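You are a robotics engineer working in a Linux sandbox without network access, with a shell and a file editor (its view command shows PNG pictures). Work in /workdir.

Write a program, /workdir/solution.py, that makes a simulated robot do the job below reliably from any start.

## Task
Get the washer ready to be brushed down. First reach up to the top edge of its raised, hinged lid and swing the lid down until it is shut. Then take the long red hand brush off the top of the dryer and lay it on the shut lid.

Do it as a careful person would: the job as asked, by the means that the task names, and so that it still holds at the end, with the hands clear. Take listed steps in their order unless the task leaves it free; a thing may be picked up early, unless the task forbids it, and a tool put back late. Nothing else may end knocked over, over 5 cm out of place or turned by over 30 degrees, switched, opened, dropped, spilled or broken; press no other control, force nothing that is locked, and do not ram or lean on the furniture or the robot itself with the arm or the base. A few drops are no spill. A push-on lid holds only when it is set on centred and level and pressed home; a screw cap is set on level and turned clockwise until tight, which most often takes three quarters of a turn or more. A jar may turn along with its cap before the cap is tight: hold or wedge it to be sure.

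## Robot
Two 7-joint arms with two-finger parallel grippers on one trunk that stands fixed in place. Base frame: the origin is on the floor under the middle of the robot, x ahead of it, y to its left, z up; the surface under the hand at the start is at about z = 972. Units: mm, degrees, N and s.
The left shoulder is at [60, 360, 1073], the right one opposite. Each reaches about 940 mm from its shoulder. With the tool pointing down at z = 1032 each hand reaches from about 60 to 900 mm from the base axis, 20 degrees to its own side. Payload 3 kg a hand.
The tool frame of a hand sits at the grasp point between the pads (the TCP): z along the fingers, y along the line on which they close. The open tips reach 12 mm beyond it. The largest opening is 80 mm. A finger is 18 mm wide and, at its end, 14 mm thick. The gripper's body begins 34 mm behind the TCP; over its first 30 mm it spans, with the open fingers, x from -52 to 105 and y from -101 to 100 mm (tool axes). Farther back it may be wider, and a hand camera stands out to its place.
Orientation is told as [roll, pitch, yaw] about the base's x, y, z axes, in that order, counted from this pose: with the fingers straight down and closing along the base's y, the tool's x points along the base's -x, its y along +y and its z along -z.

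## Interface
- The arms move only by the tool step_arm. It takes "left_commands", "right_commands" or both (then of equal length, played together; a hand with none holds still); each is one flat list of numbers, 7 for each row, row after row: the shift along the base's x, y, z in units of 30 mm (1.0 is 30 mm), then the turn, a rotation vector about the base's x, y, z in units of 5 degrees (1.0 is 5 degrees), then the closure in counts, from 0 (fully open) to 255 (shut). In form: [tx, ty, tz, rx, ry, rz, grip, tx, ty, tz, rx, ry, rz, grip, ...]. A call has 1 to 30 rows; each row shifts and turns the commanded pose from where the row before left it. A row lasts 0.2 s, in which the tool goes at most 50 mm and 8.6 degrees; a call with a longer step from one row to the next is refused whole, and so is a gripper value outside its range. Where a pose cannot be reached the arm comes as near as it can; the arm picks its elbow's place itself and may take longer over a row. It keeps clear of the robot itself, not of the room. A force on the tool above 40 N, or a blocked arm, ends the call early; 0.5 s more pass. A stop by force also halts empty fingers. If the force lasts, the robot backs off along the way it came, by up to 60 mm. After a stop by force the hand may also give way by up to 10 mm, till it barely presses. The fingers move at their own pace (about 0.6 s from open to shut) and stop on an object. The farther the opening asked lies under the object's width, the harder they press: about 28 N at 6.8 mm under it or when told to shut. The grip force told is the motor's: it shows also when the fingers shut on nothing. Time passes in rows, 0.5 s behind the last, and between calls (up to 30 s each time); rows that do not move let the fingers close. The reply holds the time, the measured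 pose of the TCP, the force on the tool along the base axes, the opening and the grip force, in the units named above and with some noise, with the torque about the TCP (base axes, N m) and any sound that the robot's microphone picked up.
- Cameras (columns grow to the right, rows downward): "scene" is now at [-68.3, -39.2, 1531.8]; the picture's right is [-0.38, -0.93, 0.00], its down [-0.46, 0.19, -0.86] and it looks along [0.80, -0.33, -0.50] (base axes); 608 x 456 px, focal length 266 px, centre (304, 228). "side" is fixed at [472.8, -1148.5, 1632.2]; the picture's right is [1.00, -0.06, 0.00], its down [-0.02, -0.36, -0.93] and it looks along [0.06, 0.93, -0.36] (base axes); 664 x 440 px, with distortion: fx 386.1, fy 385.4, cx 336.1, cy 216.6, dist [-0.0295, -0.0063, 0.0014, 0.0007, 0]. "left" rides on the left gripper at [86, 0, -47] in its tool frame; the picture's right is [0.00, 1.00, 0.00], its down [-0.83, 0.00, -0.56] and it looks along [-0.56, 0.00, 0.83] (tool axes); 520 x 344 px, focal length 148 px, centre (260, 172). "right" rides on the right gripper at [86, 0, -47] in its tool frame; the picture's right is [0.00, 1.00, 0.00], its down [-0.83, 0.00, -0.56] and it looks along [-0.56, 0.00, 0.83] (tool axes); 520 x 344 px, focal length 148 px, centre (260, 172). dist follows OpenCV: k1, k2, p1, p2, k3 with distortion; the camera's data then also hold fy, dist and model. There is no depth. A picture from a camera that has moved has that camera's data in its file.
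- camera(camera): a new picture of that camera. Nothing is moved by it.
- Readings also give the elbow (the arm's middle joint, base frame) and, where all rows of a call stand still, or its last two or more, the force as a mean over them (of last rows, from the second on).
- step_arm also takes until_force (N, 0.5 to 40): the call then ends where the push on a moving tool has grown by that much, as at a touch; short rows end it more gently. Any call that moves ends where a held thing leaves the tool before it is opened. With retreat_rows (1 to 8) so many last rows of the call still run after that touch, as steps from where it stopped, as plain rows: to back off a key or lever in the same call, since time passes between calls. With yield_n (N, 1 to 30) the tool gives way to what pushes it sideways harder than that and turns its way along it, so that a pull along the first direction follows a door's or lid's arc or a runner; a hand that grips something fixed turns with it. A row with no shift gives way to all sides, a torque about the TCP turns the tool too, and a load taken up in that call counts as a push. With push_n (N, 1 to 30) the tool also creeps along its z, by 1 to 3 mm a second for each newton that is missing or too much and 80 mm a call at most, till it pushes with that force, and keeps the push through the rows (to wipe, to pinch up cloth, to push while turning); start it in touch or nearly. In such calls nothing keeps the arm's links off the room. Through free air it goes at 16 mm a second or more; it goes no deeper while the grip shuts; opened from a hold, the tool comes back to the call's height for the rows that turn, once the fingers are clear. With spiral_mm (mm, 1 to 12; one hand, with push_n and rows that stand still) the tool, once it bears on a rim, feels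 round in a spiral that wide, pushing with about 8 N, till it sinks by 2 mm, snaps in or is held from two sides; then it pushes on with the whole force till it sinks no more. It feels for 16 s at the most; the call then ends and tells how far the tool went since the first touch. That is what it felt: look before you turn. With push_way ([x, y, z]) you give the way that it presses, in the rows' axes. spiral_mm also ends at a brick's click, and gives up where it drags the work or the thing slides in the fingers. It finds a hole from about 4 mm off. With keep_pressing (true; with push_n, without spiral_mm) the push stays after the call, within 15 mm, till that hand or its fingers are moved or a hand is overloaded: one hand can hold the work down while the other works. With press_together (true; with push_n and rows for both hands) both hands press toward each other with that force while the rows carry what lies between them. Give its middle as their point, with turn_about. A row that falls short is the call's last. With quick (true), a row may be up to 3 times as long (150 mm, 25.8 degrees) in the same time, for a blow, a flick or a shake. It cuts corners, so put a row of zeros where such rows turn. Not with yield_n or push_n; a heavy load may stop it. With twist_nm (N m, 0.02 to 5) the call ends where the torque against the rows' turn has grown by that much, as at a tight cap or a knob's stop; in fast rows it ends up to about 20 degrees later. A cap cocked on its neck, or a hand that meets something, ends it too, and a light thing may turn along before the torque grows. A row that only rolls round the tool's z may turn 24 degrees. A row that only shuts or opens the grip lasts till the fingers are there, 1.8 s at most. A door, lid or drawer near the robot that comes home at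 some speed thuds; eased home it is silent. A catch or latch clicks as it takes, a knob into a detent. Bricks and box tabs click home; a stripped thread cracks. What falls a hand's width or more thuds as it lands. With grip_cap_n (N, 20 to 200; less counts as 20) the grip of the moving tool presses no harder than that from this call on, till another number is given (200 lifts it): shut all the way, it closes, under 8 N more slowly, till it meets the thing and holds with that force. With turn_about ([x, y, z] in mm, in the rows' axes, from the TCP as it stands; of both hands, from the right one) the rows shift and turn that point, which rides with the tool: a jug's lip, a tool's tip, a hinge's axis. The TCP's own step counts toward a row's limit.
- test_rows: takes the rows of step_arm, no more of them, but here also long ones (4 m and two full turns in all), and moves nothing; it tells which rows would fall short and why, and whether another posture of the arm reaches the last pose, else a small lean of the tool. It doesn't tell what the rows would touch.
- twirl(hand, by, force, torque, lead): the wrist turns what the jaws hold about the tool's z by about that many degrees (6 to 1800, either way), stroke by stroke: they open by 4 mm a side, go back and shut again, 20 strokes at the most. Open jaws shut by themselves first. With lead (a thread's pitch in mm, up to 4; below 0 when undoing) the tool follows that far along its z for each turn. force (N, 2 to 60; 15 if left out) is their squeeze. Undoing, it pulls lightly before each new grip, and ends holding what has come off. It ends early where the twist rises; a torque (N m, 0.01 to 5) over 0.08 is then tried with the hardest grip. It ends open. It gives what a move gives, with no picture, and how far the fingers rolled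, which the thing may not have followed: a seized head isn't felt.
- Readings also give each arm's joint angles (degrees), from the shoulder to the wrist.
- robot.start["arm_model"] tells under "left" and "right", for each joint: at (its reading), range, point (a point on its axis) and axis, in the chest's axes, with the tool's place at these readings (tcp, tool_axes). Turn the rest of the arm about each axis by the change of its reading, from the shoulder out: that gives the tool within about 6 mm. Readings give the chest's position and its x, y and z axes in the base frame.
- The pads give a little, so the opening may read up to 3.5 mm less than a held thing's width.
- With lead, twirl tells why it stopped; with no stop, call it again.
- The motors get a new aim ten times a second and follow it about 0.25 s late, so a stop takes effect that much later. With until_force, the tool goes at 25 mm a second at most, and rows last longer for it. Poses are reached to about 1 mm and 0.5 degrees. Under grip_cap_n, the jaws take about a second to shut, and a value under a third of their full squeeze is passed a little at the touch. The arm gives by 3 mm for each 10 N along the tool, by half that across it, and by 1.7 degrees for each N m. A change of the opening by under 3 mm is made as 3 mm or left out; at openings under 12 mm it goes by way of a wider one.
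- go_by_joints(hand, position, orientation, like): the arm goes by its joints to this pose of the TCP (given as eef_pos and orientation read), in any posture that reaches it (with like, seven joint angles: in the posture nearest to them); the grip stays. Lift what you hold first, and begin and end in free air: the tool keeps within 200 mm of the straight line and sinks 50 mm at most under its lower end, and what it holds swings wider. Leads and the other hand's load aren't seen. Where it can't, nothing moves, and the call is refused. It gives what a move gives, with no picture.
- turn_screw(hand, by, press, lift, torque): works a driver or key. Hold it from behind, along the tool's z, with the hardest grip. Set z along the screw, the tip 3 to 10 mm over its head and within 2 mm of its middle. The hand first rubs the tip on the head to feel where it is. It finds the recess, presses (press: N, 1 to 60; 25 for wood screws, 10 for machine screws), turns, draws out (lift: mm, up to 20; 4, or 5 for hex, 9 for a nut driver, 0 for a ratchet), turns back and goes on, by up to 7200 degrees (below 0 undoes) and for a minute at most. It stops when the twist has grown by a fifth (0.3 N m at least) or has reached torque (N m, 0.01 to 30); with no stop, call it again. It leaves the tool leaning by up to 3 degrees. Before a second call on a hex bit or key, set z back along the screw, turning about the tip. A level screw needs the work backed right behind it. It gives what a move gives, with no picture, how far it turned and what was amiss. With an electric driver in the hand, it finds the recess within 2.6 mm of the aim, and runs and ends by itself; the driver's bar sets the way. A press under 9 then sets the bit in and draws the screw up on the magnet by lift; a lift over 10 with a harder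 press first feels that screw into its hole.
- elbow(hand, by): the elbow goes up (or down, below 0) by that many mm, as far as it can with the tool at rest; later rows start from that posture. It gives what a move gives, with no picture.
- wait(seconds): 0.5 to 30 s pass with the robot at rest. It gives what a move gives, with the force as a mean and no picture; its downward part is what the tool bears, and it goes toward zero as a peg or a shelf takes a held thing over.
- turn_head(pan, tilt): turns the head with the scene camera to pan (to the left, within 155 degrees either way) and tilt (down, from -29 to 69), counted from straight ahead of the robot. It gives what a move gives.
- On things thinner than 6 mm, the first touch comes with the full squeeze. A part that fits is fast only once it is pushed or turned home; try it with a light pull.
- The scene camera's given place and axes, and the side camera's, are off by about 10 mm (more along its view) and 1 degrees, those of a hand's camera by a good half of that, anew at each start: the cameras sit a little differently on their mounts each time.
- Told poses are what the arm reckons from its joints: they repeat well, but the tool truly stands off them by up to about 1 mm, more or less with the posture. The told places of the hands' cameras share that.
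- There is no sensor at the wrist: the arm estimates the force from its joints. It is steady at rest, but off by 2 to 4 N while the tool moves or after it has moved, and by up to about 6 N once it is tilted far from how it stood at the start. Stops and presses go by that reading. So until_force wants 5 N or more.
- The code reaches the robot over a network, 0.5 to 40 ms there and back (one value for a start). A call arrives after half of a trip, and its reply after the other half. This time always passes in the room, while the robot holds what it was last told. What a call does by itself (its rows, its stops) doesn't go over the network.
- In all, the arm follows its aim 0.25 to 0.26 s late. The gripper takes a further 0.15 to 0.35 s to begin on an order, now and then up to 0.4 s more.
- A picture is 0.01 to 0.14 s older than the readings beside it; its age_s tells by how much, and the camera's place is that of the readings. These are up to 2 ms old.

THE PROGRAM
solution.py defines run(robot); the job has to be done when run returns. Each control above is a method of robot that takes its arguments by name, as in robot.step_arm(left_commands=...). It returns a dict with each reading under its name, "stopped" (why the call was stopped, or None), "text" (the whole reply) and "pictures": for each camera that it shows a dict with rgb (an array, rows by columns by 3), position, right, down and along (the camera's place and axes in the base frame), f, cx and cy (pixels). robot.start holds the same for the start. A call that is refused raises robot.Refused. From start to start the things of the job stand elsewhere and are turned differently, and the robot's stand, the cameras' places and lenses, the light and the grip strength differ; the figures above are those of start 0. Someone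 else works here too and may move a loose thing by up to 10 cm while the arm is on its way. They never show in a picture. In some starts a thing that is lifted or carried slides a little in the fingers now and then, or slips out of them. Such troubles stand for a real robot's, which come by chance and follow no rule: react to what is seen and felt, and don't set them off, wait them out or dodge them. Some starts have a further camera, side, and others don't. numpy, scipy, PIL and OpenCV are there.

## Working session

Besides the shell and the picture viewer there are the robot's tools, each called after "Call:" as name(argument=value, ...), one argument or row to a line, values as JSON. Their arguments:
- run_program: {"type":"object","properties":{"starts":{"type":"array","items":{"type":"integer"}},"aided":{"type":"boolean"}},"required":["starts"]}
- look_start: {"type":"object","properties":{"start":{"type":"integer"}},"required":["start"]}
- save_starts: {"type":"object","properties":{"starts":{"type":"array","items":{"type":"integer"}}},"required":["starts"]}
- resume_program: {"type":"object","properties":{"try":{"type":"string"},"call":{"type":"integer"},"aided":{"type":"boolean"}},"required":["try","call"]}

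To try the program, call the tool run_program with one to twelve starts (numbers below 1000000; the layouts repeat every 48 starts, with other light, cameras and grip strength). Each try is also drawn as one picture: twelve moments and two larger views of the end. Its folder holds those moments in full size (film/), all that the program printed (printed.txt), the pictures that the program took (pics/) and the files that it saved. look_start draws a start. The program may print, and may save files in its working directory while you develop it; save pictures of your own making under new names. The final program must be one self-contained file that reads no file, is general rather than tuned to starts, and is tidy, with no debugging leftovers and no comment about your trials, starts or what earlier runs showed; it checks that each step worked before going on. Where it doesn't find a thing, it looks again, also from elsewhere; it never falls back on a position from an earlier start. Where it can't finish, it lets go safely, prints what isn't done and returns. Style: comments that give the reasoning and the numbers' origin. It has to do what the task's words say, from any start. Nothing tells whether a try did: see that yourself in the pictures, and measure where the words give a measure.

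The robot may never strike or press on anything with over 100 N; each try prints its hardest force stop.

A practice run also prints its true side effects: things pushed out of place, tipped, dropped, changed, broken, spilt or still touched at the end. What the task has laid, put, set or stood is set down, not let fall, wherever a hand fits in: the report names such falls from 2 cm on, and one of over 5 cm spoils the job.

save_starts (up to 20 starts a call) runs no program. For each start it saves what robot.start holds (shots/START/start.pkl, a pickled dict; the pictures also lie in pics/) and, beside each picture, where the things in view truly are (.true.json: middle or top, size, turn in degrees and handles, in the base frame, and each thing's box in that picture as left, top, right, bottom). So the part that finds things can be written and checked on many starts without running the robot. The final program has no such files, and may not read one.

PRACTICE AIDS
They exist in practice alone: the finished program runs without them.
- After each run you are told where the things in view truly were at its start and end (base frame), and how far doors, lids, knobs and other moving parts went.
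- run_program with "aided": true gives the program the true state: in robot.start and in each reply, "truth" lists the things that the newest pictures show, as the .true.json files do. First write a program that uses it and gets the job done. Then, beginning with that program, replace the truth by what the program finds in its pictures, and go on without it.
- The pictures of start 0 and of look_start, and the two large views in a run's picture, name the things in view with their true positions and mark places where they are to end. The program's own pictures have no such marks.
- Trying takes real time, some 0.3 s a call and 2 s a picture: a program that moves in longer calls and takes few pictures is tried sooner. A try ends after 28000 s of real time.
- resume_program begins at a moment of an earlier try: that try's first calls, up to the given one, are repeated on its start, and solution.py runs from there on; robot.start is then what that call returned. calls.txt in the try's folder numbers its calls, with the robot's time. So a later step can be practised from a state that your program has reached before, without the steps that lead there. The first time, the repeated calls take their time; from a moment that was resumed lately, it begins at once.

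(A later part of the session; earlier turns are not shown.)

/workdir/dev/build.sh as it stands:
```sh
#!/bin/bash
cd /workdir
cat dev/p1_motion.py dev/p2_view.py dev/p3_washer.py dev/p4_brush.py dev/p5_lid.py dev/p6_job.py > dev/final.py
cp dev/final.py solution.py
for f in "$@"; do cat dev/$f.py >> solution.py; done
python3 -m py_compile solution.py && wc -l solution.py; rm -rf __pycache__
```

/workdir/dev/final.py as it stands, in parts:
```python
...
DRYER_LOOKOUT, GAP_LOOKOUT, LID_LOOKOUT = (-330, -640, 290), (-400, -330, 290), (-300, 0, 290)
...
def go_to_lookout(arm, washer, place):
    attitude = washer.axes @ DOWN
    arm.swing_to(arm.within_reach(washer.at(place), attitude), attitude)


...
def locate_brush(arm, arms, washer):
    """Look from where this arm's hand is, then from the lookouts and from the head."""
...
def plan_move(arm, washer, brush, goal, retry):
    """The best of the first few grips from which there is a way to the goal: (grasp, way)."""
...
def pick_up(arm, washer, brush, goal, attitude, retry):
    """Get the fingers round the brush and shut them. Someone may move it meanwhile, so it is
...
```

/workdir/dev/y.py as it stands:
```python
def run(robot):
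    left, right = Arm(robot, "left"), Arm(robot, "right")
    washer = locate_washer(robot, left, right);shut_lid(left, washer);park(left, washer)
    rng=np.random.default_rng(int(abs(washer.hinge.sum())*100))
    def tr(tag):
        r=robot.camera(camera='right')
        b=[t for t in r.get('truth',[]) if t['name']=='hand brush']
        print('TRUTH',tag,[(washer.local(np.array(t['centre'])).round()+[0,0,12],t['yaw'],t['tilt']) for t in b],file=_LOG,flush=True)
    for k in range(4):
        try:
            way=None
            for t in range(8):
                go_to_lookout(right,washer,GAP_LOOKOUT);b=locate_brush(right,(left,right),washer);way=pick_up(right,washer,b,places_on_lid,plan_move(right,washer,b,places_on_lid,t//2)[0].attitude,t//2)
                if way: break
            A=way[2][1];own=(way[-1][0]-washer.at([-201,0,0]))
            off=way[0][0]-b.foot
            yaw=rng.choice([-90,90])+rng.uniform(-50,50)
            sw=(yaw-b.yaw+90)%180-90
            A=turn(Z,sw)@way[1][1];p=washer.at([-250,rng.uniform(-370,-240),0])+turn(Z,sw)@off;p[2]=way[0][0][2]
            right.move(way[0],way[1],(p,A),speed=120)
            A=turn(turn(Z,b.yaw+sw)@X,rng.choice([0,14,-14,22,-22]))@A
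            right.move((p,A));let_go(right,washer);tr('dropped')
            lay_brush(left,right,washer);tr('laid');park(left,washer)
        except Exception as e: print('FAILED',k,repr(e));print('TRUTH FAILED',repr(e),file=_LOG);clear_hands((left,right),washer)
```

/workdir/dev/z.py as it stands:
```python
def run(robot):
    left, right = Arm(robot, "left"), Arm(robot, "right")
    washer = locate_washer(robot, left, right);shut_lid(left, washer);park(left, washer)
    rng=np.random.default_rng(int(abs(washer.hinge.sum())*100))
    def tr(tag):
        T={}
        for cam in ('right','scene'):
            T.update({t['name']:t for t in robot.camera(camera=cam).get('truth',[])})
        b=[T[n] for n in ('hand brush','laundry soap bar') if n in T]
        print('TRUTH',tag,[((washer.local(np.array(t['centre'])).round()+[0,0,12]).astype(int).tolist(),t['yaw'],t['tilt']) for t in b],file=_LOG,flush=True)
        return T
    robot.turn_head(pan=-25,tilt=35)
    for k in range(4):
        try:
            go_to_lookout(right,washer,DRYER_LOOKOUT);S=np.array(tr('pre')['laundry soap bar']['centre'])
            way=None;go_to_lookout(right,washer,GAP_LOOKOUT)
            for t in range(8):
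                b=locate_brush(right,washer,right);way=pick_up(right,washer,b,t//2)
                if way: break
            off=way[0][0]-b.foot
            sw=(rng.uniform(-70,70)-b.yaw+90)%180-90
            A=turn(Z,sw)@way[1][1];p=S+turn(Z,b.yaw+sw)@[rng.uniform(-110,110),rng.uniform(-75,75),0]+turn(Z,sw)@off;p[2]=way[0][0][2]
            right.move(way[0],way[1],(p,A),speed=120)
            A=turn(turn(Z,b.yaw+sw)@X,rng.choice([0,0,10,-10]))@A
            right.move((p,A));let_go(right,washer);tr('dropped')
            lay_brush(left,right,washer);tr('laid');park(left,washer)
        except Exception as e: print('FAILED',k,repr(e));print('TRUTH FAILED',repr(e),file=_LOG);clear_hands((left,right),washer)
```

Call:
run_program(
  starts=[0,13,17,37],
  aided=true,
)

```text
start 0: the program ran to its end; ended at 226 s after 133 calls; force stops 0; side effects: none; picture: runs/045_start0/film.png
truly, at the start (base frame, mm): washer lid middle [796.0, 49.0, 1189.0], turned to 92.0 degrees (shut 0.0, open 104.0); hand brush middle [607.0, -532.0, 1011.0], turned 18.0 degrees; washer start button middle [862.0, -190.0, 1056.0], slid to -0.0 (shut 0.0, open 5.0); dryer heat dial middle [904.0, -456.0, 1058.0], turned to 0.0 degrees (shut 0.0, open 120.0)
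truly, at the end (base frame, mm): washer lid middle [583.0, 49.0, 985.0], turned to -0.0 degrees (shut 0.0, open 104.0); hand brush middle [583.0, 53.0, 1010.0], turned -102.0 degrees; washer cycle dial middle [858.0, 55.0, 1058.0], turned to 0.0 degrees (shut 0.0, open 250.0); washer temperature dial middle [858.0, 190.0, 1058.0], turned to 0.0 degrees (shut 0.0, open 120.0); washer start button middle [862.0, -190.0, 1056.0], slid to -0.0 (shut 0.0, open 5.0); washer load size dial middle [858.0, 295.0, 1058.0], turned to 60.0 degrees (shut 0.0, open 120.0)
truly, parts that move: washer lid turns from 0 (shut) to 104 (open) degrees: 92 at the start, -0 to 92 on the way, -0 at the end; washer start button slides from 0 (shut) to 5 (open) mm: -0 at the start, -0 to -0 on the way, -0 at the end; dryer heat dial turns from 0 (shut) to 120 (open) degrees: 0 at the start, 0 to 0 on the way, 0 at the end; dryer wrinkle care dial turns from 0 (shut) to 60 (open) degrees: 0 at the start, 0 to 0 on the way, 0 at the end; dryer timer dial turns from 0 (shut) to 180 (open) degrees: -0 at the start, -0 to -0 on the way, -0 at the end; dryer start button slides from 0 (shut) to 5 (open) mm: -0 at the start, -0 to -0 on the way, -0 at the end; washer cycle dial turns from 0 (shut) to 250 (open) degrees: 0 at the start, 0 to 0 on the way, 0 at the end; washer temperature dial turns from 0 (shut) to 120 (open) degrees: 0 at the start, 0 to 0 on the way, 0 at the end

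start 13: the program ran to its end; ended at 224 s after 133 calls; force stops 0; side effects: none; picture: runs/045_start13/film.png
truly, at the start (base frame, mm): washer lid middle [846.0, 199.0, 1189.0], turned to 92.0 degrees (shut 0.0, open 104.0); hand brush middle [618.0, -404.0, 1011.0], turned 38.0 degrees; washer load size dial middle [908.0, 445.0, 1058.0], turned to 60.0 degrees (shut 0.0, open 120.0); laundry soap bar middle [600.0, -643.0, 987.0], turned -90.0 degrees
truly, at the end (base frame, mm): washer lid middle [633.0, 199.0, 985.0], turned to -0.0 degrees (shut 0.0, open 104.0); hand brush middle [625.0, 189.0, 1022.0], turned 164.0 degrees; washer load size dial middle [908.0, 445.0, 1058.0], turned to 60.0 degrees (shut 0.0, open 120.0)
truly, parts that move: washer lid turns from 0 (shut) to 104 (open) degrees: 92 at the start, -0 to 92 on the way, -0 at the end; washer load size dial turns from 0 (shut) to 120 (open) degrees: 60 at the start, 60 to 60 on the way, 60 at the end; washer start button slides from 0 (shut) to 5 (open) mm: -0 at the start, -0 to -0 on the way, -0 at the end; dryer wrinkle care dial turns from 0 (shut) to 60 (open) degrees: 0 at the start, 0 to 0 on the way, 0 at the end; dryer heat dial turns from 0 (shut) to 120 (open) degrees: 0 at the start, 0 to 0 on the way, 0 at the end; dryer timer dial turns from 0 (shut) to 180 (open) degrees: -0 at the start, -0 to -0 on the way, -0 at the end; washer cycle dial turns from 0 (shut) to 250 (open) degrees: 0 at the start, 0 to 0 on the way, 0 at the end; washer temperature dial turns from 0 (shut) to 120 (open) degrees: 0 at the start, 0 to 0 on the way, 0 at the end

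start 17: the program ran to its end; ended at 242 s after 149 calls; force stops 0; side effects: none; picture: runs/045_start17/film.png
truly, at the start (base frame, mm): washer lid middle [846.0, 99.0, 1189.0], turned to 92.0 degrees (shut 0.0, open 104.0); hand brush middle [620.0, -338.0, 1011.0], turned 2.0 degrees; laundry soap bar middle [600.0, -542.0, 987.0], turned -90.0 degrees; washer load size dial middle [908.0, 345.0, 1058.0], turned to 60.0 degrees (shut 0.0, open 120.0)
truly, at the end (base frame, mm): washer lid middle [633.0, 99.0, 985.0], turned to -0.0 degrees (shut 0.0, open 104.0); hand brush middle [645.0, 101.0, 1010.0], turned 82.0 degrees; laundry soap bar middle [600.0, -542.0, 987.0], turned -90.0 degrees
truly, parts that move: washer lid turns from 0 (shut) to 104 (open) degrees: 92 at the start, -0 to 92 on the way, -0 at the end; washer load size dial turns from 0 (shut) to 120 (open) degrees: 60 at the start, 60 to 60 on the way, 60 at the end; dryer heat dial turns from 0 (shut) to 120 (open) degrees: 0 at the start, 0 to 0 on the way, 0 at the end; washer start button slides from 0 (shut) to 5 (open) mm: -0 at the start, -0 to -0 on the way, -0 at the end; dryer wrinkle care dial turns from 0 (shut) to 60 (open) degrees: 0 at the start, 0 to 0 on the way, 0 at the end; dryer timer dial turns from 0 (shut) to 180 (open) degrees: -0 at the start, -0 to -0 on the way, -0 at the end; washer cycle dial turns from 0 (shut) to 250 (open) degrees: 0 at the start, 0 to 0 on the way, 0 at the end; washer temperature dial turns from 0 (shut) to 120 (open) degrees: 0 at the start, 0 to 0 on the way, 0 at the end

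start 37: the program ran to its end; ended at 296 s after 157 calls; force stops 1, the hardest at 40 N; side effects: none; picture: runs/045_start37/film.png
truly, at the start (base frame, mm): washer lid middle [796.0, 149.0, 1189.0], turned to 92.0 degrees (shut 0.0, open 104.0); hand brush middle [762.0, -356.0, 1011.0], turned 51.0 degrees; laundry soap bar middle [550.0, -451.0, 987.0], turned -90.0 degrees; dryer heat dial middle [904.0, -356.0, 1058.0], turned to 0.0 degrees (shut 0.0, open 120.0); dryer wrinkle care dial middle [904.0, -456.0, 1058.0], turned to 0.0 degrees (shut 0.0, open 60.0); washer cycle dial middle [858.0, 155.0, 1058.0], turned to 0.0 degrees (shut 0.0, open 250.0)
truly, at the end (base frame, mm): washer lid middle [583.0, 149.0, 985.0], turned to -0.0 degrees (shut 0.0, open 104.0); hand brush middle [762.0, -356.0, 1011.0], turned 51.0 degrees; laundry soap bar middle [550.0, -451.0, 987.0], turned -90.0 degrees
truly, parts that move: washer lid turns from 0 (shut) to 104 (open) degrees: 92 at the start, -0 to 92 on the way, -0 at the end; dryer heat dial turns from 0 (shut) to 120 (open) degrees: 0 at the start, 0 to 0 on the way, 0 at the end; dryer wrinkle care dial turns from 0 (shut) to 60 (open) degrees: 0 at the start, 0 to 0 on the way, 0 at the end; washer cycle dial turns from 0 (shut) to 250 (open) degrees: 0 at the start, 0 to 0 on the way, 0 at the end; dryer timer dial turns from 0 (shut) to 180 (open) degrees: -0 at the start, -0 to -0 on the way, -0 at the end; washer start button slides from 0 (shut) to 5 (open) mm: -0 at the start, -0 to -0 on the way, -0 at the end; dryer start button slides from 0 (shut) to 5 (open) mm: -0 at the start, -0 to -0 on the way, -0 at the end
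FAILED 0 TypeError("'NoneType' object is not subscriptable")
FAILED 1 TypeError("'NoneType' object is not subscriptable")
FAILED 2 TypeError("'NoneType' object is not subscriptable")
FAILED 3 TypeError("'NoneType' object is not subscriptable")
```

```bash
cd /workdir; python3 dev/rep.py 045
```

```text
start0 ang(92.00, 0.45) swing:T err4 <45.5 click> press_lid:T S608,-525,20:.83 S606,-531,19:.92 F604,-532,20:.94 
  dropped [( ([-248., -388., 18.]), -41.0, 90)] S539,-328,-39r90:.94 S544,-332,-40r90:.91 F543,-331,-40r90:.86 carry:T S587,51,-85r90:.90 
  laid [( ([-207., 0., 38.]), -85.0, 90)] S581,52,-85r90:.80 S588,50,-85r90:.90 F588,51,-85r90:.88 
  dropped [( ([-253., -328., 27.]), -124.0, 87)] S539,-282,-123r90:.90 S539,-282,-123r90:.91 F538,-284,-123r90:.90 carry:T S588,50,-93r90:.91 
  laid [( ([-206., 1., 38.]), -94.0, 90)] S581,53,-93r90:.82 S588,50,-93r90:.90 F588,50,-93r90:.88 
  dropped [( ([-243., -374., 25.]), -123.0, 88)] S549,-328,-122r90:.90 S550,-327,-122r90:.91 F548,-330,-122r90:.91 carry:T S587,51,-92r90:.91 
  laid [( ([-207., 1., 38.]), -93.0, 90)] S580,53,-92r90:.82 S587,51,-92r90:.90 F587,52,-92r90:.89 
  dropped [( ([-257., -326., 27.]), -132.0, 87)] S534,-280,-131r90:.91 S535,-280,-131r90:.92 F536,-277,-131r90:.91 carry:T S588,52,-101r90:.91 
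  laid [( ([-206., 3., 38.]), -102.0, 90)]
start13 ang(91.80, 0.43) swing:T err3 <43.3 click> press_lid:T S615,-411,39:.86 S619,-406,38:.90 F615,-408,38:.94 
  dropped [( ([-216., -324., 31.]), 86.0, 91)] S619,-129,86r90:.91 S619,-124,86r90:.84 F619,-126,86r90:.89 carry:T S610,165,101r90:.89 
  laid [( ([-226., -28., 37.]), 101.0, 90)] S601,159,102r90:.71 S609,170,101r90:.86 F609,170,100r90:.89 
  dropped [( ([-187., -311., 41.]), 95.0, 180)] S656,-116,96r180:.84 S655,-113,95r180:.86 carry:T S585,146,95r180:.86 
  laid [( ([-257., -49., 49.]), 95.0, 177)] S581,148,95r180:.71 S584,151,95r180:.89 
  dropped [( ([-231., -275., 48.]), 55.0, 177)] S607,-80,55r180:.83 S611,-78,54r180:.86 carry:T S621,175,146r180:.85 
  laid [( ([-224., -22., 49.]), 145.0, 177)] S613,172,144r180:.59 S618,179,145r180:.82 
  dropped [( ([-247., -239., 49.]), 74.0, 177)] S594,-44,74r180:.89 S594,-41,74r180:.86 carry:T S632,188,165r180:.87 
  laid [( ([-214., -11., 49.]), 164.0, 177)]
start17 ang(91.80, 0.44) swing:T err3 <43.9 click> press_lid:T S618,-335,3:.85 S617,-338,2:.93 F616,-338,2:.95 
  dropped [( ([-265., -382., 21.]), 33.0, 15)] S578,-279,33:.88 S582,-275,32:.86 F598,-266,32:.81 S581,-275,32:.86 S583,-274,32:.86 F599,-265,32:.82 S579,-276,32:.87 S582,-274,32:.86 carry:T S642,86,108:.92 
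  laid [( ([-198., -12., 59.]), 107.0, 0)] S640,94,107:.85 S645,78,108:.91 F644,84,107:.89 
  dropped [( ([-258., -357., 29.]), 70.0, 92)] S575,-256,70r90:.92 S574,-259,70r90:.89 F579,-253,70r90:.88 carry:T S638,103,85r90:.90 
  laid [( ([-193., 8., 38.]), 85.0, 90)] S635,114,84r90:.76 S638,108,85r90:.87 F640,112,85r90:.89 
  dropped [( ([-244., -340., 30.]), 58.0, 94)] S588,-238,59r90:.88 S587,-241,59r90:.88 F591,-238,58r90:.88 carry:T S639,105,89r90:.90 
  laid [( ([-193., 10., 38.]), 88.0, 90)] S636,117,88r90:.75 S638,111,89r90:.87 F640,112,88r90:.89 !!213.2 the held thing left the tool; the 
  dropped [( ([-213., -54., 38.]), 82.0, 90)] S618,42,82r90:.81 S620,52,83r90:.91 F621,51,83r90:.93 carry:T S639,104,83r90:.92 
  laid [( ([-195., -2., 38.]), 82.0, 90)]
start37 ang(92.60, 0.36) swing:T err3 <45.8 click> !!45.8 the force on the tool passed its  press_lid:T S778,-366,56r90:.75 S762,-359,50:.90 S778,-367,56r90:.75 S762,-358,50:.90 S779,-365,56r90:.76 S762,-359,51:.90 S778,-364,56r90:.74 S762,-358,51:.90 S776,-366,56r90:.75 S762,-359,50:.90 S778,-364,56r90:.74 S761,-359,51:.90 S778,-366,56r90:.75 S762,-359,50:.90 S778,-365,56r90:.75 S761,-359,50:.90 
  FAILED TypeError("'NoneType' object is not subscriptable") S776,-365,56r90:.77 S762,-359,50:.90 S777,-365,56r90:.75 S761,-359,50:.90 S776,-367,57r90:.75 S762,-359,51:.90 S776,-366,56r90:.75 S761,-359,51:.90 S777,-366,56r90:.76 S762,-359,50:.90 S777,-366,56r90:.75 S762,-358,50:.90 S776,-366,56r90:.76 S761,-359,50:.90 S778,-364,56r90:.75 S761,-359,51:.90 
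  FAILED TypeError("'NoneType' object is not subscriptable") S777,-364,56r90:.75 S762,-358,50:.90 S777,-368,57r90:.76 S761,-359,50:.90 S778,-365,56r90:.73 S762,-359,50:.90 S778,-365,56r90:.75 S761,-359,50:.90 S777,-367,56r90:.76 S761,-358,51:.90 S778,-366,57r90:.76 S762,-359,50:.90 S777,-366,56r90:.77 S762,-358,51:.90 S776,-367,56r90:.75 S761,-359,50:.90 
  FAILED TypeError("'NoneType' object is not subscriptable") S778,-365,56r90:.75 S762,-359,51:.90 S778,-365,56r90:.76 S762,-359,50:.90 S777,-366,56r90:.75 S761,-359,50:.90 S778,-366,56r90:.76 S762,-359,50:.90 S778,-364,56r90:.75 S762,-359,50:.90 S778,-367,56r90:.74 S762,-359,50:.90 S778,-366,56r90:.75 S762,-359,51:.90 S778,-366,57r90:.74 S762,-358,51:.89 
  FAILED TypeError("'NoneType' object is not subscriptable")
```

```bash
cd /workdir; grep -n -B6 -A6 "passed its" runs/045_start37/log.txt | sed 's/  */ /g' | cut -c1-260; for d in runs/04[45]_* runs/03[3-8]_*; do [ -f $d/log.txt ] && echo $d $(grep -c "passed its" $d/log.txt) $(grep "click" $d/log.txt | sed 's/  */ /g; s/err\[[^]]*\]//; s/q\[[^]]*\]//' | cut -c1-110); done
```

```text
22- 35.0 left move [ 411.2 234.1 1017.6] err[ 1. -0.2 -1.3] F[1.8, 0.4, -3.2] w79.9 q[ 14 -39 5 174 -29 15 -45] 
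23- 36.9 left move [ 375.3 233.3 1017.9] err[ 0.1 -0.7 -1. ] F[-0.6, 0.0, -1.3] w79.9 q[ 54 -56 -36 174 -70 44 -17] 
24- 38.3 left move [ 365.2 233.5 1118.4] err[ 0. -0.4 -0.5] F[-0.6, 0.0, -1.7] w79.9 q[ 58 -67 -25 166 -53 61 -27] 
25-swing_lid -> True [0.1s]
26- 40.2 left swing_to [ 414.6 233.6 1135.4] err[ 0.5 -0.3 0.3] F[0.7, 0.0, -0.9] w79.9 q[ 20 -33 0 141 0 72 -70] 
27- 42.0 left move [ 414. 233.7 1034.7] err[-0.1 -0.2 -0.4] F[-0.4, -0.9, -0.5] w0.0 q[ 20 -28 0 152 0 56 -70] 
28: 45.8 left move [ 413.8 234. 1004.4] err[0. 0. 0.] F[0.3, -0.9, -0.3] w0.0 q[ 20 -25 0 155 0 50 -70] stopped in row 16 (left hand): the force on the tool passed its limit at 40 N (the readings are from after the ['heard: click']
29- 46.9 left move [ 413.6 233.8 1029.1] err[-0.5 -0.1 -0. ] F[1.0, -1.7, -1.5] w0.0 q[ 20 -28 0 153 0 54 -70] 
30- 50.0 left move [ 414.2 233.4 1004.4] err[0. 0. 0.] F[0.9, -1.3, 0.8] w0.0 q[ 20 -25 0 155 0 50 -70] stopped in row 13 (left hand): the force on the tool changed by as much as was asked; the commanded pose now l 
31- 52.3 left move [ 413.8 234.1 1165.1] err[-0.3 0.2 -0. ] F[0.0, -1.6, -0.3] w79.9 q[ 20 -34 -1 137 0 76 -70] 
32-press_lid -> True [0.0s]
33- 54.5 left swing_to [ 339.8 550.2 1373.4] err[-0.2 0.2 0.2] F[0.9, -1.2, -0.9] w79.9 q[-32 -31 -1 103 0 108 -33] 
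34- 56.5 right swing_to [ 389. -180.4 1274.9] err[-0.6 0.5 -0.2] F[2.1, -2.0, 0.8] w79.9 q[ 30 -32 -1 120 0 92 29] 
runs/044_start141 0 44.9 left move [ 315.5 636.9 1004.3] F[-1.7, -2.7, 14.5] w0.0 ['heard: click']
runs/044_start38 0 44.5 left move [ 465.1 138.7 1004.1] F[-4.2, 2.0, 12.5] w0.0 ['heard: click']
runs/044_start45 0 45.4 left move [ 315.7 633.1 1003.6] F[-2.7, -4.2, 12.6] w0.0 ['heard: click']
runs/044_start93 0 43.8 left move [ 314.8 636.6 1004.1] F[-0.4, -0.9, 13.7] w0.0 ['heard: click']
runs/045_start0 0 45.5 left move [ 417.1 135.3 1004.2] F[-2.8, 1.7, 13.6] w0.0 ['heard: click']
runs/045_start13 0 43.3 left move [ 467. 115.1 1004.6] F[-4.0, 0.9, 12.9] w0.0 ['heard: click']
runs/045_start17 0 43.9 left move [ 466.9 186.9 1004.2] F[-1.4, 0.8, 1.2] w0.0 stopped in row 15 (left hand): the force on the
runs/045_start37 1 45.8 left move [ 413.8 234. 1004.4] F[0.3, -0.9, -0.3] w0.0 stopped in row 16 (left hand): the force on the
runs/033_start12 0 43.3 left move [ 515. 337.5 1004.5] F[-6.1, 1.2, 14.0] w0.0 ['heard: click']
runs/033_start24 0 42.8 left move [ 416.7 133.4 1004.2] F[-1.3, 1.4, 9.5] w0.0 ['heard: click']
runs/033_start27 0 44.3 left move [ 514.5 337.7 1004. ] F[-3.0, 1.9, 17.3] w0.0 ['heard: click']
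runs/033_start30 0 44.5 left move [ 415.4 138.3 1004.4] F[-9.6, 1.1, 14.8] w0.0 ['heard: click']
runs/033_start5 0 44.8 left move [ 417. 86.4 1004.8] F[-6.7, 0.6, 13.7] w0.0 ['heard: click']
runs/034_start2 0 43.7 left move [ 418.6 135.8 1004.3] F[-1.3, 2.4, 10.6] w0.0 ['heard: click']
runs/034_start24 0 43.1 left move [ 416.7 133.3 1004.3] F[-1.4, 0.6, 9.5] w0.0 ['heard: click']
runs/034_start26 0 46.2 left move [ 467.1 132.4 1004.6] F[-5.4, 2.1, 14.3] w0.0 ['heard: click']
runs/034_start30 0 45.2 left move [ 415.5 138.4 1004.4] F[-5.5, 3.6, 14.2] w0.0 ['heard: click']
runs/035_start48 0 45.1 left move [ 413.7 130.7 1003.6] F[-1.2, 2.3, 13.7] w0.0 ['heard: click']
runs/035_start50 0 45.1 left move [ 418.8 137.8 1004.9] F[-2.7, 1.3, 12.9] w0.0 ['heard: click']
runs/035_start53 0 44.8 left move [ 414.5 85.6 1004.2] F[-2.1, 2.6, 13.1] w0.0 ['heard: click']
runs/035_start56 0 44.0 left move [ 415.5 133.9 1004.9] F[-3.5, 3.4, 15.5] w0.0 ['heard: click']
runs/035_start60 0 43.9 left move [ 513.4 334.2 1004.2] F[-8.7, 0.8, 16.6] w0.0 ['heard: click']
runs/035_start63 0 44.6 left move [ 413.8 134.3 1004.6] F[-3.6, 3.0, 14.0] w0.0 ['heard: click']
runs/035_start66 0 44.4 left move [ 468.9 317.8 1004.5] F[-2.7, -0.3, 17.5] w0.0 ['heard: click']
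runs/035_start71 0 44.6 left move [ 413.5 136.7 1004.5] F[-2.9, 1.2, 15.4] w0.0 ['heard: click']
runs/035_start72 0 43.5 left move [ 417.4 134.5 1003.6] F[-2.3, 1.2, 12.0] w0.0 ['heard: click']
runs/035_start75 0 43.0 left move [ 511.2 336.4 1004.8] F[-3.1, 1.0, 16.5] w0.0 ['heard: click']
runs/035_start77 0 44.7 left move [ 515.3 333.5 1003.8] F[-4.2, 1.3, 16.2] w0.0 ['heard: click']
runs/035_start78 0 45.3 left move [ 415.2 135.3 1004. ] F[-3.5, 0.0, 16.5] w0.0 ['heard: click']
runs/038_start24 0 42.8 left move [ 416.6 133.2 1004.2] F[-1.6, 1.4, 10.4] w0.0 ['heard: click']
runs/038_start36 0 44.6 left move [ 418.7 89.1 1003.7] F[-3.4, 3.6, 11.5] w0.0 ['heard: click']
```

```bash
cd /workdir; python3 - <<'E'
p='/workdir/dev/z.py';s=open(p).read()
s=s.replace("b=locate_brush(right,washer,right);way=pick_up(right,washer,b,t//2)",
      "b=locate_brush(right,(left,right),washer);way=pick_up(right,washer,b,places_on_lid,plan_move(right,washer,b,places_on_lid,t//2)[0].attitude,t//2)")
open(p,'w').write(s)
p='/workdir/dev/y.py';s=open(p).read()
s=s.replace("            way=None\n","            way=None;go_to_lookout(right,washer,GAP_LOOKOUT)\n").replace("go_to_lookout(right,washer,GAP_LOOKOUT);b=","b=")
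open(p,'w').write(s)
E
dev/build.sh dbg z
```

```text
1160 solution.py
```

Call:
run_program(
  starts=[37,12,17,25],
  aided=true,
)

```text
start 37: the program ran to its end; ended at 331 s after 210 calls; force stops 0; side effects: none; picture: runs/046_start37/film.png
truly, at the start (base frame, mm): washer lid middle [796.0, 149.0, 1189.0], turned to 92.0 degrees (shut 0.0, open 104.0); hand brush middle [762.0, -356.0, 1011.0], turned 51.0 degrees; laundry soap bar middle [550.0, -451.0, 987.0], turned -90.0 degrees; dryer heat dial middle [904.0, -356.0, 1058.0], turned to 0.0 degrees (shut 0.0, open 120.0); dryer wrinkle care dial middle [904.0, -456.0, 1058.0], turned to 0.0 degrees (shut 0.0, open 60.0); washer cycle dial middle [858.0, 155.0, 1058.0], turned to 0.0 degrees (shut 0.0, open 250.0)
truly, at the end (base frame, mm): washer lid middle [583.0, 149.0, 985.0], turned to -0.0 degrees (shut 0.0, open 104.0); hand brush middle [580.0, 154.0, 1010.0], turned -100.0 degrees; washer cycle dial middle [858.0, 155.0, 1058.0], turned to 0.0 degrees (shut 0.0, open 250.0); washer start button middle [862.0, -90.0, 1056.0], slid to -0.0 (shut 0.0, open 5.0); washer temperature dial middle [858.0, 290.0, 1058.0], turned to 0.0 degrees (shut 0.0, open 120.0); washer load size dial middle [858.0, 395.0, 1058.0], turned to 60.0 degrees (shut 0.0, open 120.0)
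truly, parts that move: washer lid turns from 0 (shut) to 104 (open) degrees: 92 at the start, -0 to 92 on the way, -0 at the end; dryer heat dial turns from 0 (shut) to 120 (open) degrees: 0 at the start, 0 to 0 on the way, 0 at the end; dryer wrinkle care dial turns from 0 (shut) to 60 (open) degrees: 0 at the start, 0 to 0 on the way, 0 at the end; washer cycle dial turns from 0 (shut) to 250 (open) degrees: 0 at the start, 0 to 0 on the way, 0 at the end; dryer timer dial turns from 0 (shut) to 180 (open) degrees: -0 at the start, -0 to -0 on the way, -0 at the end; washer start button slides from 0 (shut) to 5 (open) mm: -0 at the start, -0 to -0 on the way, -0 at the end; dryer start button slides from 0 (shut) to 5 (open) mm: -0 at the start, -0 to -0 on the way, -0 at the end; dryer drum turns from 0 (shut) to 360 (open) degrees: 0 at the start, 0 to 0 on the way, 0 at the end

start 12: the program ran to its end; ended at 272 s after 179 calls; force stops 0; side effects: none; picture: runs/046_start12/film.png
truly, at the start (base frame, mm): washer lid middle [896.0, 249.0, 1189.0], turned to 92.0 degrees (shut 0.0, open 104.0); hand brush middle [761.0, -241.0, 1011.0], turned -92.0 degrees; laundry soap bar middle [650.0, -382.0, 987.0], turned -90.0 degrees
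truly, at the end (base frame, mm): washer lid middle [683.0, 249.0, 985.0], turned to -0.0 degrees (shut 0.0, open 104.0); hand brush middle [718.0, 259.0, 1010.0], turned -80.0 degrees; laundry soap bar middle [650.0, -382.0, 987.0], turned -90.0 degrees
truly, parts that move: washer lid turns from 0 (shut) to 104 (open) degrees: 92 at the start, -0 to 92 on the way, -0 at the end; washer load size dial turns from 0 (shut) to 120 (open) degrees: 60 at the start, 60 to 60 on the way, 60 at the end; dryer heat dial turns from 0 (shut) to 120 (open) degrees: 0 at the start, 0 to 0 on the way, 0 at the end; dryer wrinkle care dial turns from 0 (shut) to 60 (open) degrees: 0 at the start, 0 to 0 on the way, 0 at the end; washer start button slides from 0 (shut) to 5 (open) mm: -0 at the start, -0 to -0 on the way, -0 at the end; dryer timer dial turns from 0 (shut) to 180 (open) degrees: -0 at the start, -0 to -0 on the way, -0 at the end; dryer start button slides from 0 (shut) to 5 (open) mm: -0 at the start, -0 to -0 on the way, -0 at the end; dryer drum turns from 0 (shut) to 360 (open) degrees: 0 at the start, 0 to 0 on the way, 0 at the end
FAILED 3 AttributeError("'NoneType' object has no attribute 'attitude'")

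start 17: the program ran to its end; ended at 302 s after 192 calls; force stops 1, the hardest at 40 N; side effects: none; picture: runs/046_start17/film.png
truly, at the start (base frame, mm): washer lid middle [846.0, 99.0, 1189.0], turned to 92.0 degrees (shut 0.0, open 104.0); hand brush middle [620.0, -338.0, 1011.0], turned 2.0 degrees; laundry soap bar middle [600.0, -542.0, 987.0], turned -90.0 degrees; washer load size dial middle [908.0, 345.0, 1058.0], turned to 60.0 degrees (shut 0.0, open 120.0)
truly, at the end (base frame, mm): washer lid middle [633.0, 99.0, 985.0], turned to -0.0 degrees (shut 0.0, open 104.0); hand brush middle [645.0, 108.0, 1010.0], turned 103.0 degrees; washer cycle dial middle [908.0, 105.0, 1058.0], turned to 0.0 degrees (shut 0.0, open 250.0); washer temperature dial middle [908.0, 240.0, 1058.0], turned to 0.0 degrees (shut 0.0, open 120.0); washer load size dial middle [908.0, 345.0, 1058.0], turned to 60.0 degrees (shut 0.0, open 120.0)
truly, parts that move: washer lid turns from 0 (shut) to 104 (open) degrees: 92 at the start, -0 to 92 on the way, -0 at the end; washer load size dial turns from 0 (shut) to 120 (open) degrees: 60 at the start, 60 to 60 on the way, 60 at the end; dryer heat dial turns from 0 (shut) to 120 (open) degrees: 0 at the start, 0 to 0 on the way, 0 at the end; washer start button slides from 0 (shut) to 5 (open) mm: -0 at the start, -0 to -0 on the way, -0 at the end; dryer wrinkle care dial turns from 0 (shut) to 60 (open) degrees: 0 at the start, 0 to 0 on the way, 0 at the end; dryer timer dial turns from 0 (shut) to 180 (open) degrees: -0 at the start, -0 to -0 on the way, -0 at the end; washer cycle dial turns from 0 (shut) to 250 (open) degrees: 0 at the start, 0 to 0 on the way, 0 at the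 end; washer temperature dial turns from 0 (shut) to 120 (open) degrees: 0 at the start, 0 to 0 on the way, 0 at the end

start 25: the program ran to its end; ended at 253 s after 156 calls; force stops 0; side effects: none; picture: runs/046_start25/film.png
truly, at the start (base frame, mm): washer lid middle [846.0, 299.0, 1189.0], turned to 92.0 degrees (shut 0.0, open 104.0); hand brush middle [769.0, -307.0, 1011.0], turned 70.0 degrees; laundry soap bar middle [600.0, -357.0, 987.0], turned -90.0 degrees
truly, at the end (base frame, mm): washer lid middle [633.0, 299.0, 985.0], turned to -0.0 degrees (shut 0.0, open 104.0); hand brush middle [596.0, 243.0, 1010.0], turned -90.0 degrees; washer cycle dial middle [908.0, 305.0, 1058.0], turned to 0.0 degrees (shut 0.0, open 250.0)
truly, parts that move: washer lid turns from 0 (shut) to 104 (open) degrees: 92 at the start, -0 to 92 on the way, -0 at the end; washer start button slides from 0 (shut) to 5 (open) mm: -0 at the start, -0 to -0 on the way, -0 at the end; dryer wrinkle care dial turns from 0 (shut) to 60 (open) degrees: 0 at the start, 0 to 0 on the way, 0 at the end; dryer heat dial turns from 0 (shut) to 120 (open) degrees: 0 at the start, 0 to 0 on the way, 0 at the end; dryer timer dial turns from 0 (shut) to 180 (open) degrees: -0 at the start, -0 to -0 on the way, -0 at the end; dryer start button slides from 0 (shut) to 5 (open) mm: -0 at the start, -0 to -0 on the way, -0 at the end; washer cycle dial turns from 0 (shut) to 250 (open) degrees: 0 at the start, 0 to 0 on the way, 0 at the end; washer temperature dial turns from 0 (shut) to 120 (open) degrees: 0 at the start, 0 to 0 on the way, 0 at the end
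```

```bash
cd /workdir; python3 dev/rep.py 046
```

```text
start12 ang(92.40, 0.35) swing:T err4 <44.4 click> press_lid:T 
  pre [([-130, -495, 38], -92.0, 0), ([-242, -636, 14], -90.0, 0)] S760,-238,-93:.84 S760,-243,-92:.92 F761,-240,-92:.92 
  dropped [([-117, -622, 17], -52.0, 90), ([-242, -636, 14], -90.0, 0)] S770,-372,-52r-90:.88 S769,-372,-52r-90:.88 F773,-376,-52r-90:.91 carry:T S634,199,-83r-90:.92 
  laid [([-248, -53, 37], -82.0, 90)] 
  pre [([-248, -53, 37], -82.0, 90), ([-242, -636, 14], -90.0, 0)] S634,199,-83r-90:.76 S634,199,-82r-90:.92 F634,198,-82r-90:.90 !!119.2 the held thing left the tool; the 
  dropped [([-283, -169, 37], -91.0, 90), ([-242, -636, 14], -90.0, 0)] S317,-578,30:.35 S599,82,-91r-90:.80 S600,84,-91r-90:.91 F600,86,-90r-90:.94 !!149.5 the held thing left the tool; the carry:F S668,207,-90r-90:.90 S668,204,-90r-90:.91 F667,205,-90r-90:.94 carry:T S688,256,-90r-90:.93 
  laid [([-194, -2, 37], -91.0, 90), ([-242, -636, 14], -90.0, 0)] 
  pre [([-194, -2, 37], -91.0, 90), ([-242, -636, 14], -90.0, 0)] S689,255,-91r-90:.75 S688,251,-90r-90:.89 F688,252,-91r-90:.92 !!188.7 the held thing left the tool; the 
  dropped [([-180, -2, 37], -88.0, 90), ([-242, -636, 14], -90.0, 0)] S290,475,-43r-90:.43 S704,254,-88r-90:.74 S702,252,-88r-90:.90 F702,254,-87r-90:.94 carry:F S675,254,-87r-90:.93 S675,252,-88r-90:.91 F675,254,-87r-90:.94 carry:T S688,256,-87r-90:.93 
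  laid [([-194, 0, 37], -88.0, 90), ([-242, -636, 14], -90.0, 0)] 
  pre [([-194, 0, 37], -88.0, 90), ([-242, -636, 14], -90.0, 0)] S689,257,-88r-90:.74 S689,253,-88r-90:.89 F689,252,-88r-90:.91 S700,256,-84r-90:.89 S700,256,-84r-90:.90 F700,256,-84r-90:.92 S712,258,-80r-90:.89 
  FAILED AttributeError("'NoneType' object has no attribute 'attitude'")
start17 ang(92.00, 0.46) swing:T err3 <44.3 click> press_lid:T 
  pre [([-224, -441, 39], 2.0, 0), ([-245, -645, 15], -90.0, 0)] S619,-334,3:.85 S617,-337,2:.92 F616,-338,2:.95 
  dropped [([-233, -575, 43], 66.0, 86), ([-245, -645, 15], -90.0, 0)] S604,-473,68r90:.90 S603,-475,68r90:.87 F609,-474,69r90:.83 carry:T S635,106,85r90:.90 
  laid [([-195, 11, 38], 84.0, 90)] 
  pre [([-195, 11, 38], 84.0, 90), ([-245, -645, 15], -90.0, 0)] S633,118,84r90:.75 S635,112,85r90:.87 F637,114,84r90:.89 !!116.6 the held thing left the tool; the 
  dropped [([-200, -116, 38], 88.0, 90), ([-245, -645, 15], -90.0, 0)] S632,-34,90r90:.61 S632,-17,88r90:.84 F634,-14,88r90:.89 !!136.5 the held thing left the tool; the carry:F S628,-18,88r90:.89 S628,-16,88r90:.86 F630,-16,88r90:.89 carry:T S636,99,88r90:.90 
  laid [([-195, 4, 38], 88.0, 90)] 
  pre [([-195, 4, 38], 88.0, 90), ([-245, -645, 15], -90.0, 0)] S633,109,87r90:.74 S636,104,88r90:.87 F638,106,88r90:.89 
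  dropped [([-358, -710, 25], 50.0, 64), ([-245, -645, 15], -90.0, 0)] S510,-597,56r180:.74 S478,-604,50r90:.75 S479,-603,50r90:.75 S479,-603,50r90:.82 F490,-595,50r90:.85 S482,-599,50r90:.83 S479,-603,50r90:.82 !!218.7 the force on the tool passed its  carry:F S528,-379,81r90:.85 S529,-380,81r90:.85 carry:T S640,106,78r90:.85 
  laid [([-190, 5, 38], 77.0, 90)] 
  pre [([-190, 5, 38], 77.0, 90), ([-245, -645, 15], -90.0, 0)] S640,113,76r90:.76 S640,105,78r90:.87 F643,110,78r90:.89 !!271.0 the held thing left the tool; the 
  dropped [([-198, -445, 18], 133.0, 89), ([-245, -645, 15], -90.0, 0)] S643,-351,133r90:.85 S642,-352,133r90:.85 F642,-349,133r90:.87 carry:T S638,98,103r90:.90 
  laid [([-195, 5, 38], 103.0, 90)]
start25 ang(92.20, 0.40) swing:T err4 <43.6 click> press_lid:T 
  pre [([-74, -608, 38], 70.0, 0), ([-243, -656, 14], -90.0, 0)] S767,-305,71:.76 S768,-308,70:.86 F768,-311,70:.89 
  dropped [([-320, -513, 29], 7.0, 177), ([-243, -656, 14], -89.0, 0)] S518,-217,8r180:.83 S518,-216,8r180:.88 carry:T S575,233,-67r180:.88 
  laid [([-260, -70, 49], -67.0, 177)] 
  pre [([-260, -70, 49], -67.0, 177), ([-243, -656, 14], -89.0, 0)] S575,224,-66r180:.65 S578,228,-67r180:.67 
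  dropped [([-190, -674, 51], -143.0, 180), ([-243, -657, 14], -89.0, 0)] S650,-375,-143r180:.72 S651,-375,-143r180:.70 carry:T S595,255,-97r180:.72 
  laid [([-241, -42, 49], -98.0, 177)] 
  pre [([-241, -42, 49], -98.0, 177), ([-243, -657, 14], -89.0, 0)] S589,258,-97r180:.63 S595,255,-97r180:.69 
  dropped [([-205, -513, 17], -149.0, 90), ([-243, -657, 14], -89.0, 0)] S631,-210,-149r-90:.73 S631,-210,-149r-90:.82 F632,-209,-149r-90:.83 carry:T S588,245,-89r-90:.86 
  laid [([-243, -53, 37], -89.0, 90)] 
  pre [([-243, -53, 37], -89.0, 90), ([-243, -657, 14], -89.0, 0)] S581,242,-89r-90:.68 S589,245,-89r-90:.86 F588,244,-88r-90:.84 
  dropped [([-280, -676, 46], -166.0, 87), ([-243, -657, 14], -89.0, 0)] S561,-370,-166r-90:.83 S561,-370,-166r-90:.87 F561,-370,-165r-90:.86 carry:T S588,243,-90r-90:.86 
  laid [([-243, -56, 37], -90.0, 90)]
start37 ang(92.40, 0.30) swing:T err5 <45.5 click> press_lid:T 
  pre [([-29, -507, 37], 51.0, 0), ([-242, -601, 13], -90.0, 0)] S776,-365,56r90:.76 S763,-358,50:.90 S763,-358,50:.90 S762,-358,51:.91 F760,-360,51:.91 
  dropped [([-158, -550, 31], 38.0, 90), ([-242, -601, 13], -90.0, 0)] S630,-399,41r90:.88 S626,-399,40r90:.83 F632,-399,42r90:.80 carry:T S586,150,88r90:.90 
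  laid [([-195, 6, 36], 87.0, 90)] 
  pre [([-195, 6, 36], 87.0, 90), ([-242, -601, 13], -90.0, 0)] S575,149,88r90:.75 S586,155,88r90:.87 F586,154,88r90:.90 
  dropped [([-249, -646, 46], 53.0, 90), ([-242, -601, 13], -90.0, 0)] S551,-471,52r90:.85 S536,-492,55r90:.86 F536,-492,55r90:.89 carry:T S588,147,84r90:.90 
  laid [([-193, 2, 36], 84.0, 90)] 
  pre [([-193, 2, 36], 84.0, 90), ([-242, -601, 13], -90.0, 0)] S577,148,84r90:.76 S587,150,84r90:.87 F588,155,84r90:.91 
  dropped [([-296, -675, 25], 2.0, 118), ([-242, -601, 13], -90.0, 0)] S493,-520,0r90:.84 S494,-519,1r90:.81 F494,-518,1r90:.82 S494,-523,-3r90:.84 S495,-523,-4r90:.84 F496,-523,-3r90:.85 carry:T S584,150,-83r90:.82 
  laid [([-209, -8, 36], -82.0, 90)] 
  pre [([-209, -8, 36], -82.0, 90), ([-242, -600, 13], -90.0, 0)] S576,141,-82r90:.73 S586,141,-82r90:.87 F586,142,-83r90:.87 
  dropped [([-183, -617, 16], -115.0, 90), ([-248, -596, 13], -96.0, 0)] S616,-473,-114r90:.87 S616,-473,-114r90:.89 F615,-475,-114r90:.80 S615,-474,-114r90:.87 S615,-473,-114r90:.89 F614,-475,-115r90:.80 S616,-473,-115r90:.87 S616,-473,-114r90:.88 S616,-473,-114r90:.87 S616,-472,-114r90:.88 S614,-476,-114r90:.88 S615,-473,-114r90:.88 carry:T S588,152,-99r90:.88 
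  laid [([-207, 4, 36], -100.0, 90)]
```

```bash
cd /workdir; f(){ awk -v a=$2 -v b=$3 '/^  [0-9]/{t=$1} t>=a&&t<=b' runs/046_start$1/log.txt | grep -v find_mount | sed 's/  */ /g; s/q\[[^]]*\]//' | cut -c1-190; echo; }; f 12 112 121; f 12 144 151; f 12 182 190; f 12 205 220; f 12 245 273; echo ==17; f 17 210 226
```

```text
 113.1 right move [ 636.8 164.6 1056.3] err[-0.3 0.2 0.7] F[0.5, -1.0, -0.7] w79.5  
fit_brush -> (B([634. 197.8 972.6],-82.4,-90) , 0.90) [0.2s]
 115.6 right move [ 636.4 164.5 1010.9] err[-0.7 0.1 0.3] F[-0.1, 0.4, 0.6] w79.5  
 116.9 right move [ 636.4 164.5 1011.1] err[-0.7 0.1 0.5] F[-0.1, 1.5, 0.4] w60.6  
 119.2 right move [ 625.7 19.9 1035.6] err[0. 0. 0.] F[0.6, 0.3, -0.2] w45.6  stopped in row 10 (right hand): the held thing left the tool; the commanded pose is now the measured one 

 144.6 left move [ 598.4 49.5 1011. ] err[-0.3 -0. 0.4] F[1.4, 0.3, -0.7] w80.0  
 146.1 left move [ 598.4 49.5 1010.9] err[-0.3 -0. 0.3] F[1.4, 0.3, -0.6] w60.6  
 147.0 left move [ 598.1 49.5 1035.8] err[-0.6 -0. 0.2] F[0.2, 0.2, -3.4] w60.6  
 149.5 left move [ 686.6 219.2 1035.1] err[0. 0. 0.] F[0.5, -0.4, 0.9] w46.1  stopped in row 10 (left hand): the held thing left the tool; the commanded pose is now the measured one 
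 150.6 left move [ 686.5 219.1 1035.2] err[-0.1 -0.1 0.1] F[0.8, -0.1, 1.0] w46.1  

 183.7 right move [ 686.4 181.9 1067.6] err[-0.4 0.7 0.4] F[0.4, -0.7, -1.3] w79.5  
fit_brush -> (B([687.8 251.5 972.6],-90.8,-90) , 0.92) [0.1s]
 186.1 right move [ 686.8 181.2 1022.3] err[0. 0. 0.1] F[-0.2, -1.5, 0.1] w79.5  
 187.4 right move [ 686. 182.3 1029.4] err[-0.8 1.1 7.2] F[-1.1, 0.8, 7.0] w51.4  
 188.7 right move [ 678.7 173.4 1047.3] err[0. 0. 0.] F[0.2, -1.1, -0.6] w43.4  stopped in row 3 (right hand): the held thing left the tool; the commanded pose is now the measured one 

 205.9 right swing_to [ 562.5 -386.3 1274.2] err[ 0.7 0.6 -0.4] F[0.7, 0.3, -0.5] w80.0  
 208.1 left swing_to [ 703. 274.2 1152.7] err[-0. -0.3 0.1] F[-0.1, 1.4, 1.2] w79.5  
search_brush -> (B([702.5 251.8 972.6],-87.8,-90) , 0.90) [0.8s]
plan_move -> (([ 702.8 216.8 1010.6], [ 0. 0. -88.], [ 0. 0. -88.], 58, 80.00), (([ 702.8 216.8 1035.6], [ 0. 0. -88.]), ([ 702.8 216.8 1035.6], [ 0. 0. -88.]), ([ 702.8 216.8 1035.6], [ 0. 
 210.7 left move [ 703.2 217.2 1055.4] err[ 0.4 0.4 -0.2] F[-1.6, 0.6, -0.2] w79.5  
fit_brush -> (B([701.9 253.8 972.6],-87.2,-90) , 0.94) [0.2s]
 213.2 left move [ 703.2 217.2 1010.7] err[0.4 0.4 0.1] F[0.2, -0.4, 0.9] w79.5  
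 214.7 left move [ 703.3 217.2 1010.7] err[0.5 0.4 0.1] F[0.6, -0.6, 1.0] w60.6  
 215.6 left move [ 702.9 217.2 1035.7] err[0.1 0.4 0.1] F[-0.1, -0.6, -2.5] w60.6  
 216.7 left move [ 688.5 219. 1035.2] err[ 0.9 0.2 -0.4] F[0.8, 1.6, -2.3] w60.6  
 218.0 left move [ 688.2 218.5 1029.1] err[0. 0. 0.] F[-1.8, 0.7, 4.4] w42.2  stopped in row 1 (left hand): the force on the tool changed by as much as was asked; the commanded pose now li 
set_down -> False [0.0s]
 219.1 left move [ 687.6 218.9 1027.9] err[-0.6 0.4 -1.2] F[0.2, 0.3, 3.9] w71.8  

 247.1 right swing_to [ 645.7 195.9 1153.4] err[-0.3 0.2 0.8] F[0.6, -1.2, -0.7] w80.0  
search_brush -> (B([688.6 253.2 972.6],-87.7,-90) , 0.89) [0.7s]
plan_move -> (([ 690.5 183.2 1028. ], [-22. -0. 92.], [-19. 0. 92.], 58, 80.00), (([ 690.5 183.2 1053. ], [-22. -0. 92.]), ([ 690.5 183.2 1053. ], [-19. 0. 92.]), ([ 690.5 183.2 1053. ], [-1
 249.5 right move [ 690.4 183.2 1073.4] err[-0.1 -0. 0.4] F[1.7, -1.6, -1.8] w80.0  
fit_brush -> (B([688.6 252. 972.6],-87.6,-90) , 0.91) [0.1s]
 251.9 right move [ 690.7 182.8 1028.3] err[ 0.2 -0.4 0.3] F[0.6, -1.2, -0.6] w80.0  
 253.2 right move [ 690.6 182.9 1028.6] err[ 0.1 -0.3 0.6] F[0.3, -0.9, -0.8] w46.1  
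 254.6 right move [ 690.6 182.8 1027.6] err[ 0.1 -0.4 -0.4] F[0.8, -0.6, -1.2] w76.0  
 256.9 right move [ 667.8 163.7 1152.7] err[0.1 0.1 0.1] F[0.8, -0.6, -2.8] w80.0  
search_brush -> (B([700. 256.3 972.6],-84.0,-90) , 0.89) [0.7s]
plan_move -> (([ 706.3 186.6 1028.8], [-22. -6. 98.], [-19. -6. 98.], 58, 80.00), (([ 706.3 186.6 1053.8], [-22. -6. 98.]), ([ 706.3 186.6 1053.8], [-19. -6. 98.]), ([ 706.3 186.6 1053.8], [
 258.5 right swing_to [ 659.2 195.8 1152.5] err[ 0.3 0. -0.1] F[1.3, -0.1, -1.3] w80.0  
search_brush -> (B([700.5 255.7 972.6],-84.1,-90) , 0.90) [0.7s]
plan_move -> (([ 706.7 186. 1028.8], [-22. -6. 98.], [-19. -6. 98.], 58, 80.00), (([ 706.7 186. 1053.8], [-22. -6. 98.]), ([ 706.7 186. 1053.8], [-19. -6. 98.]), ([ 706.7 186. 1053.8], [-19.
 260.9 right move [ 706.4 186. 1074. ] err[-0.3 -0. 0.2] F[1.0, -0.5, -1.7] w80.0  
fit_brush -> (B([700.3 255.8 972.6],-84.0,-90) , 0.92) [0.1s]
 263.4 right move [ 706.9 186.1 1028.7] err[ 0.2 0.1 -0.1] F[0.5, -2.0, -2.0] w80.0  
 264.7 right move [ 706.7 186.2 1029. ] err[-0. 0.2 0.2] F[1.1, -1.8, -1.6] w45.9  
 266.0 right move [ 706.7 186.2 1029. ] err[-0. 0.2 0.2] F[1.6, -1.9, -2.0] w75.8  
 268.3 right move [ 684. 166.6 1152.6] err[ 0.2 -0.1 -0. ] F[1.6, -0.3, -2.2] w79.8  
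search_brush -> (B([712.5 258.5 972.6],-80.5,-90) , 0.89) [0.7s]
plan_move -> (None, None) [0.1s]
TRUTH FAILED AttributeError("'NoneType' object has no attribute 'attitude'")
 272.1 right swing_to [ 561.9 -386.3 1274.6] err[ 0.1 0.6 -0. ] F[0.4, -0.6, -0.4] w79.8  

==17
 211.5 right move [ 474.6 -653.8 989.7] err[ 0.3 -0.1 -0.4] F[-2.2, 1.1, 0.8] w52.0  
 213.3 right move [ 474. -653.5 989.8] err[-0.3 0.2 -0.3] F[-2.3, 1.0, 0.7] w23.5  
 214.4 right move [ 474.5 -653.7 1035.5] err[0.2 0. 0.4] F[-0.1, -0.6, -1.7] w22.4  
 218.7 right move [ 543.6 -402.4 1040.1] err[0. 0. 0.] F[-0.5, -3.6, 0.0] w22.1  stopped in row 19 (right hand): the force on the tool passed its limit at 40 N (the readings are from after t
 219.9 right move [ 543.6 -402.4 1040.1] err[0. 0. 0.] F[-0.6, -3.7, 0.3] w22.1  
 221.2 right move [ 543.3 -404.4 1033.1] err[0. 0. 0.] F[0.3, -0.1, -2.1] w22.1  stopped in row 1 (right hand): the force on the tool changed by as much as was asked; the commanded pose now 
 222.7 right move [ 543.7 -407.9 1019.8] err[0. 0. 0.] F[0.2, 0.5, -2.5] w22.1  stopped in row 1 (right hand): the force on the tool changed by as much as was asked; the commanded pose now l
set_down -> False [0.0s]
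 224.0 right move [ 543.5 -407.9 1020.1] err[-0.2 0. 0.3] F[0.1, 2.4, -0.5] w52.0  
```

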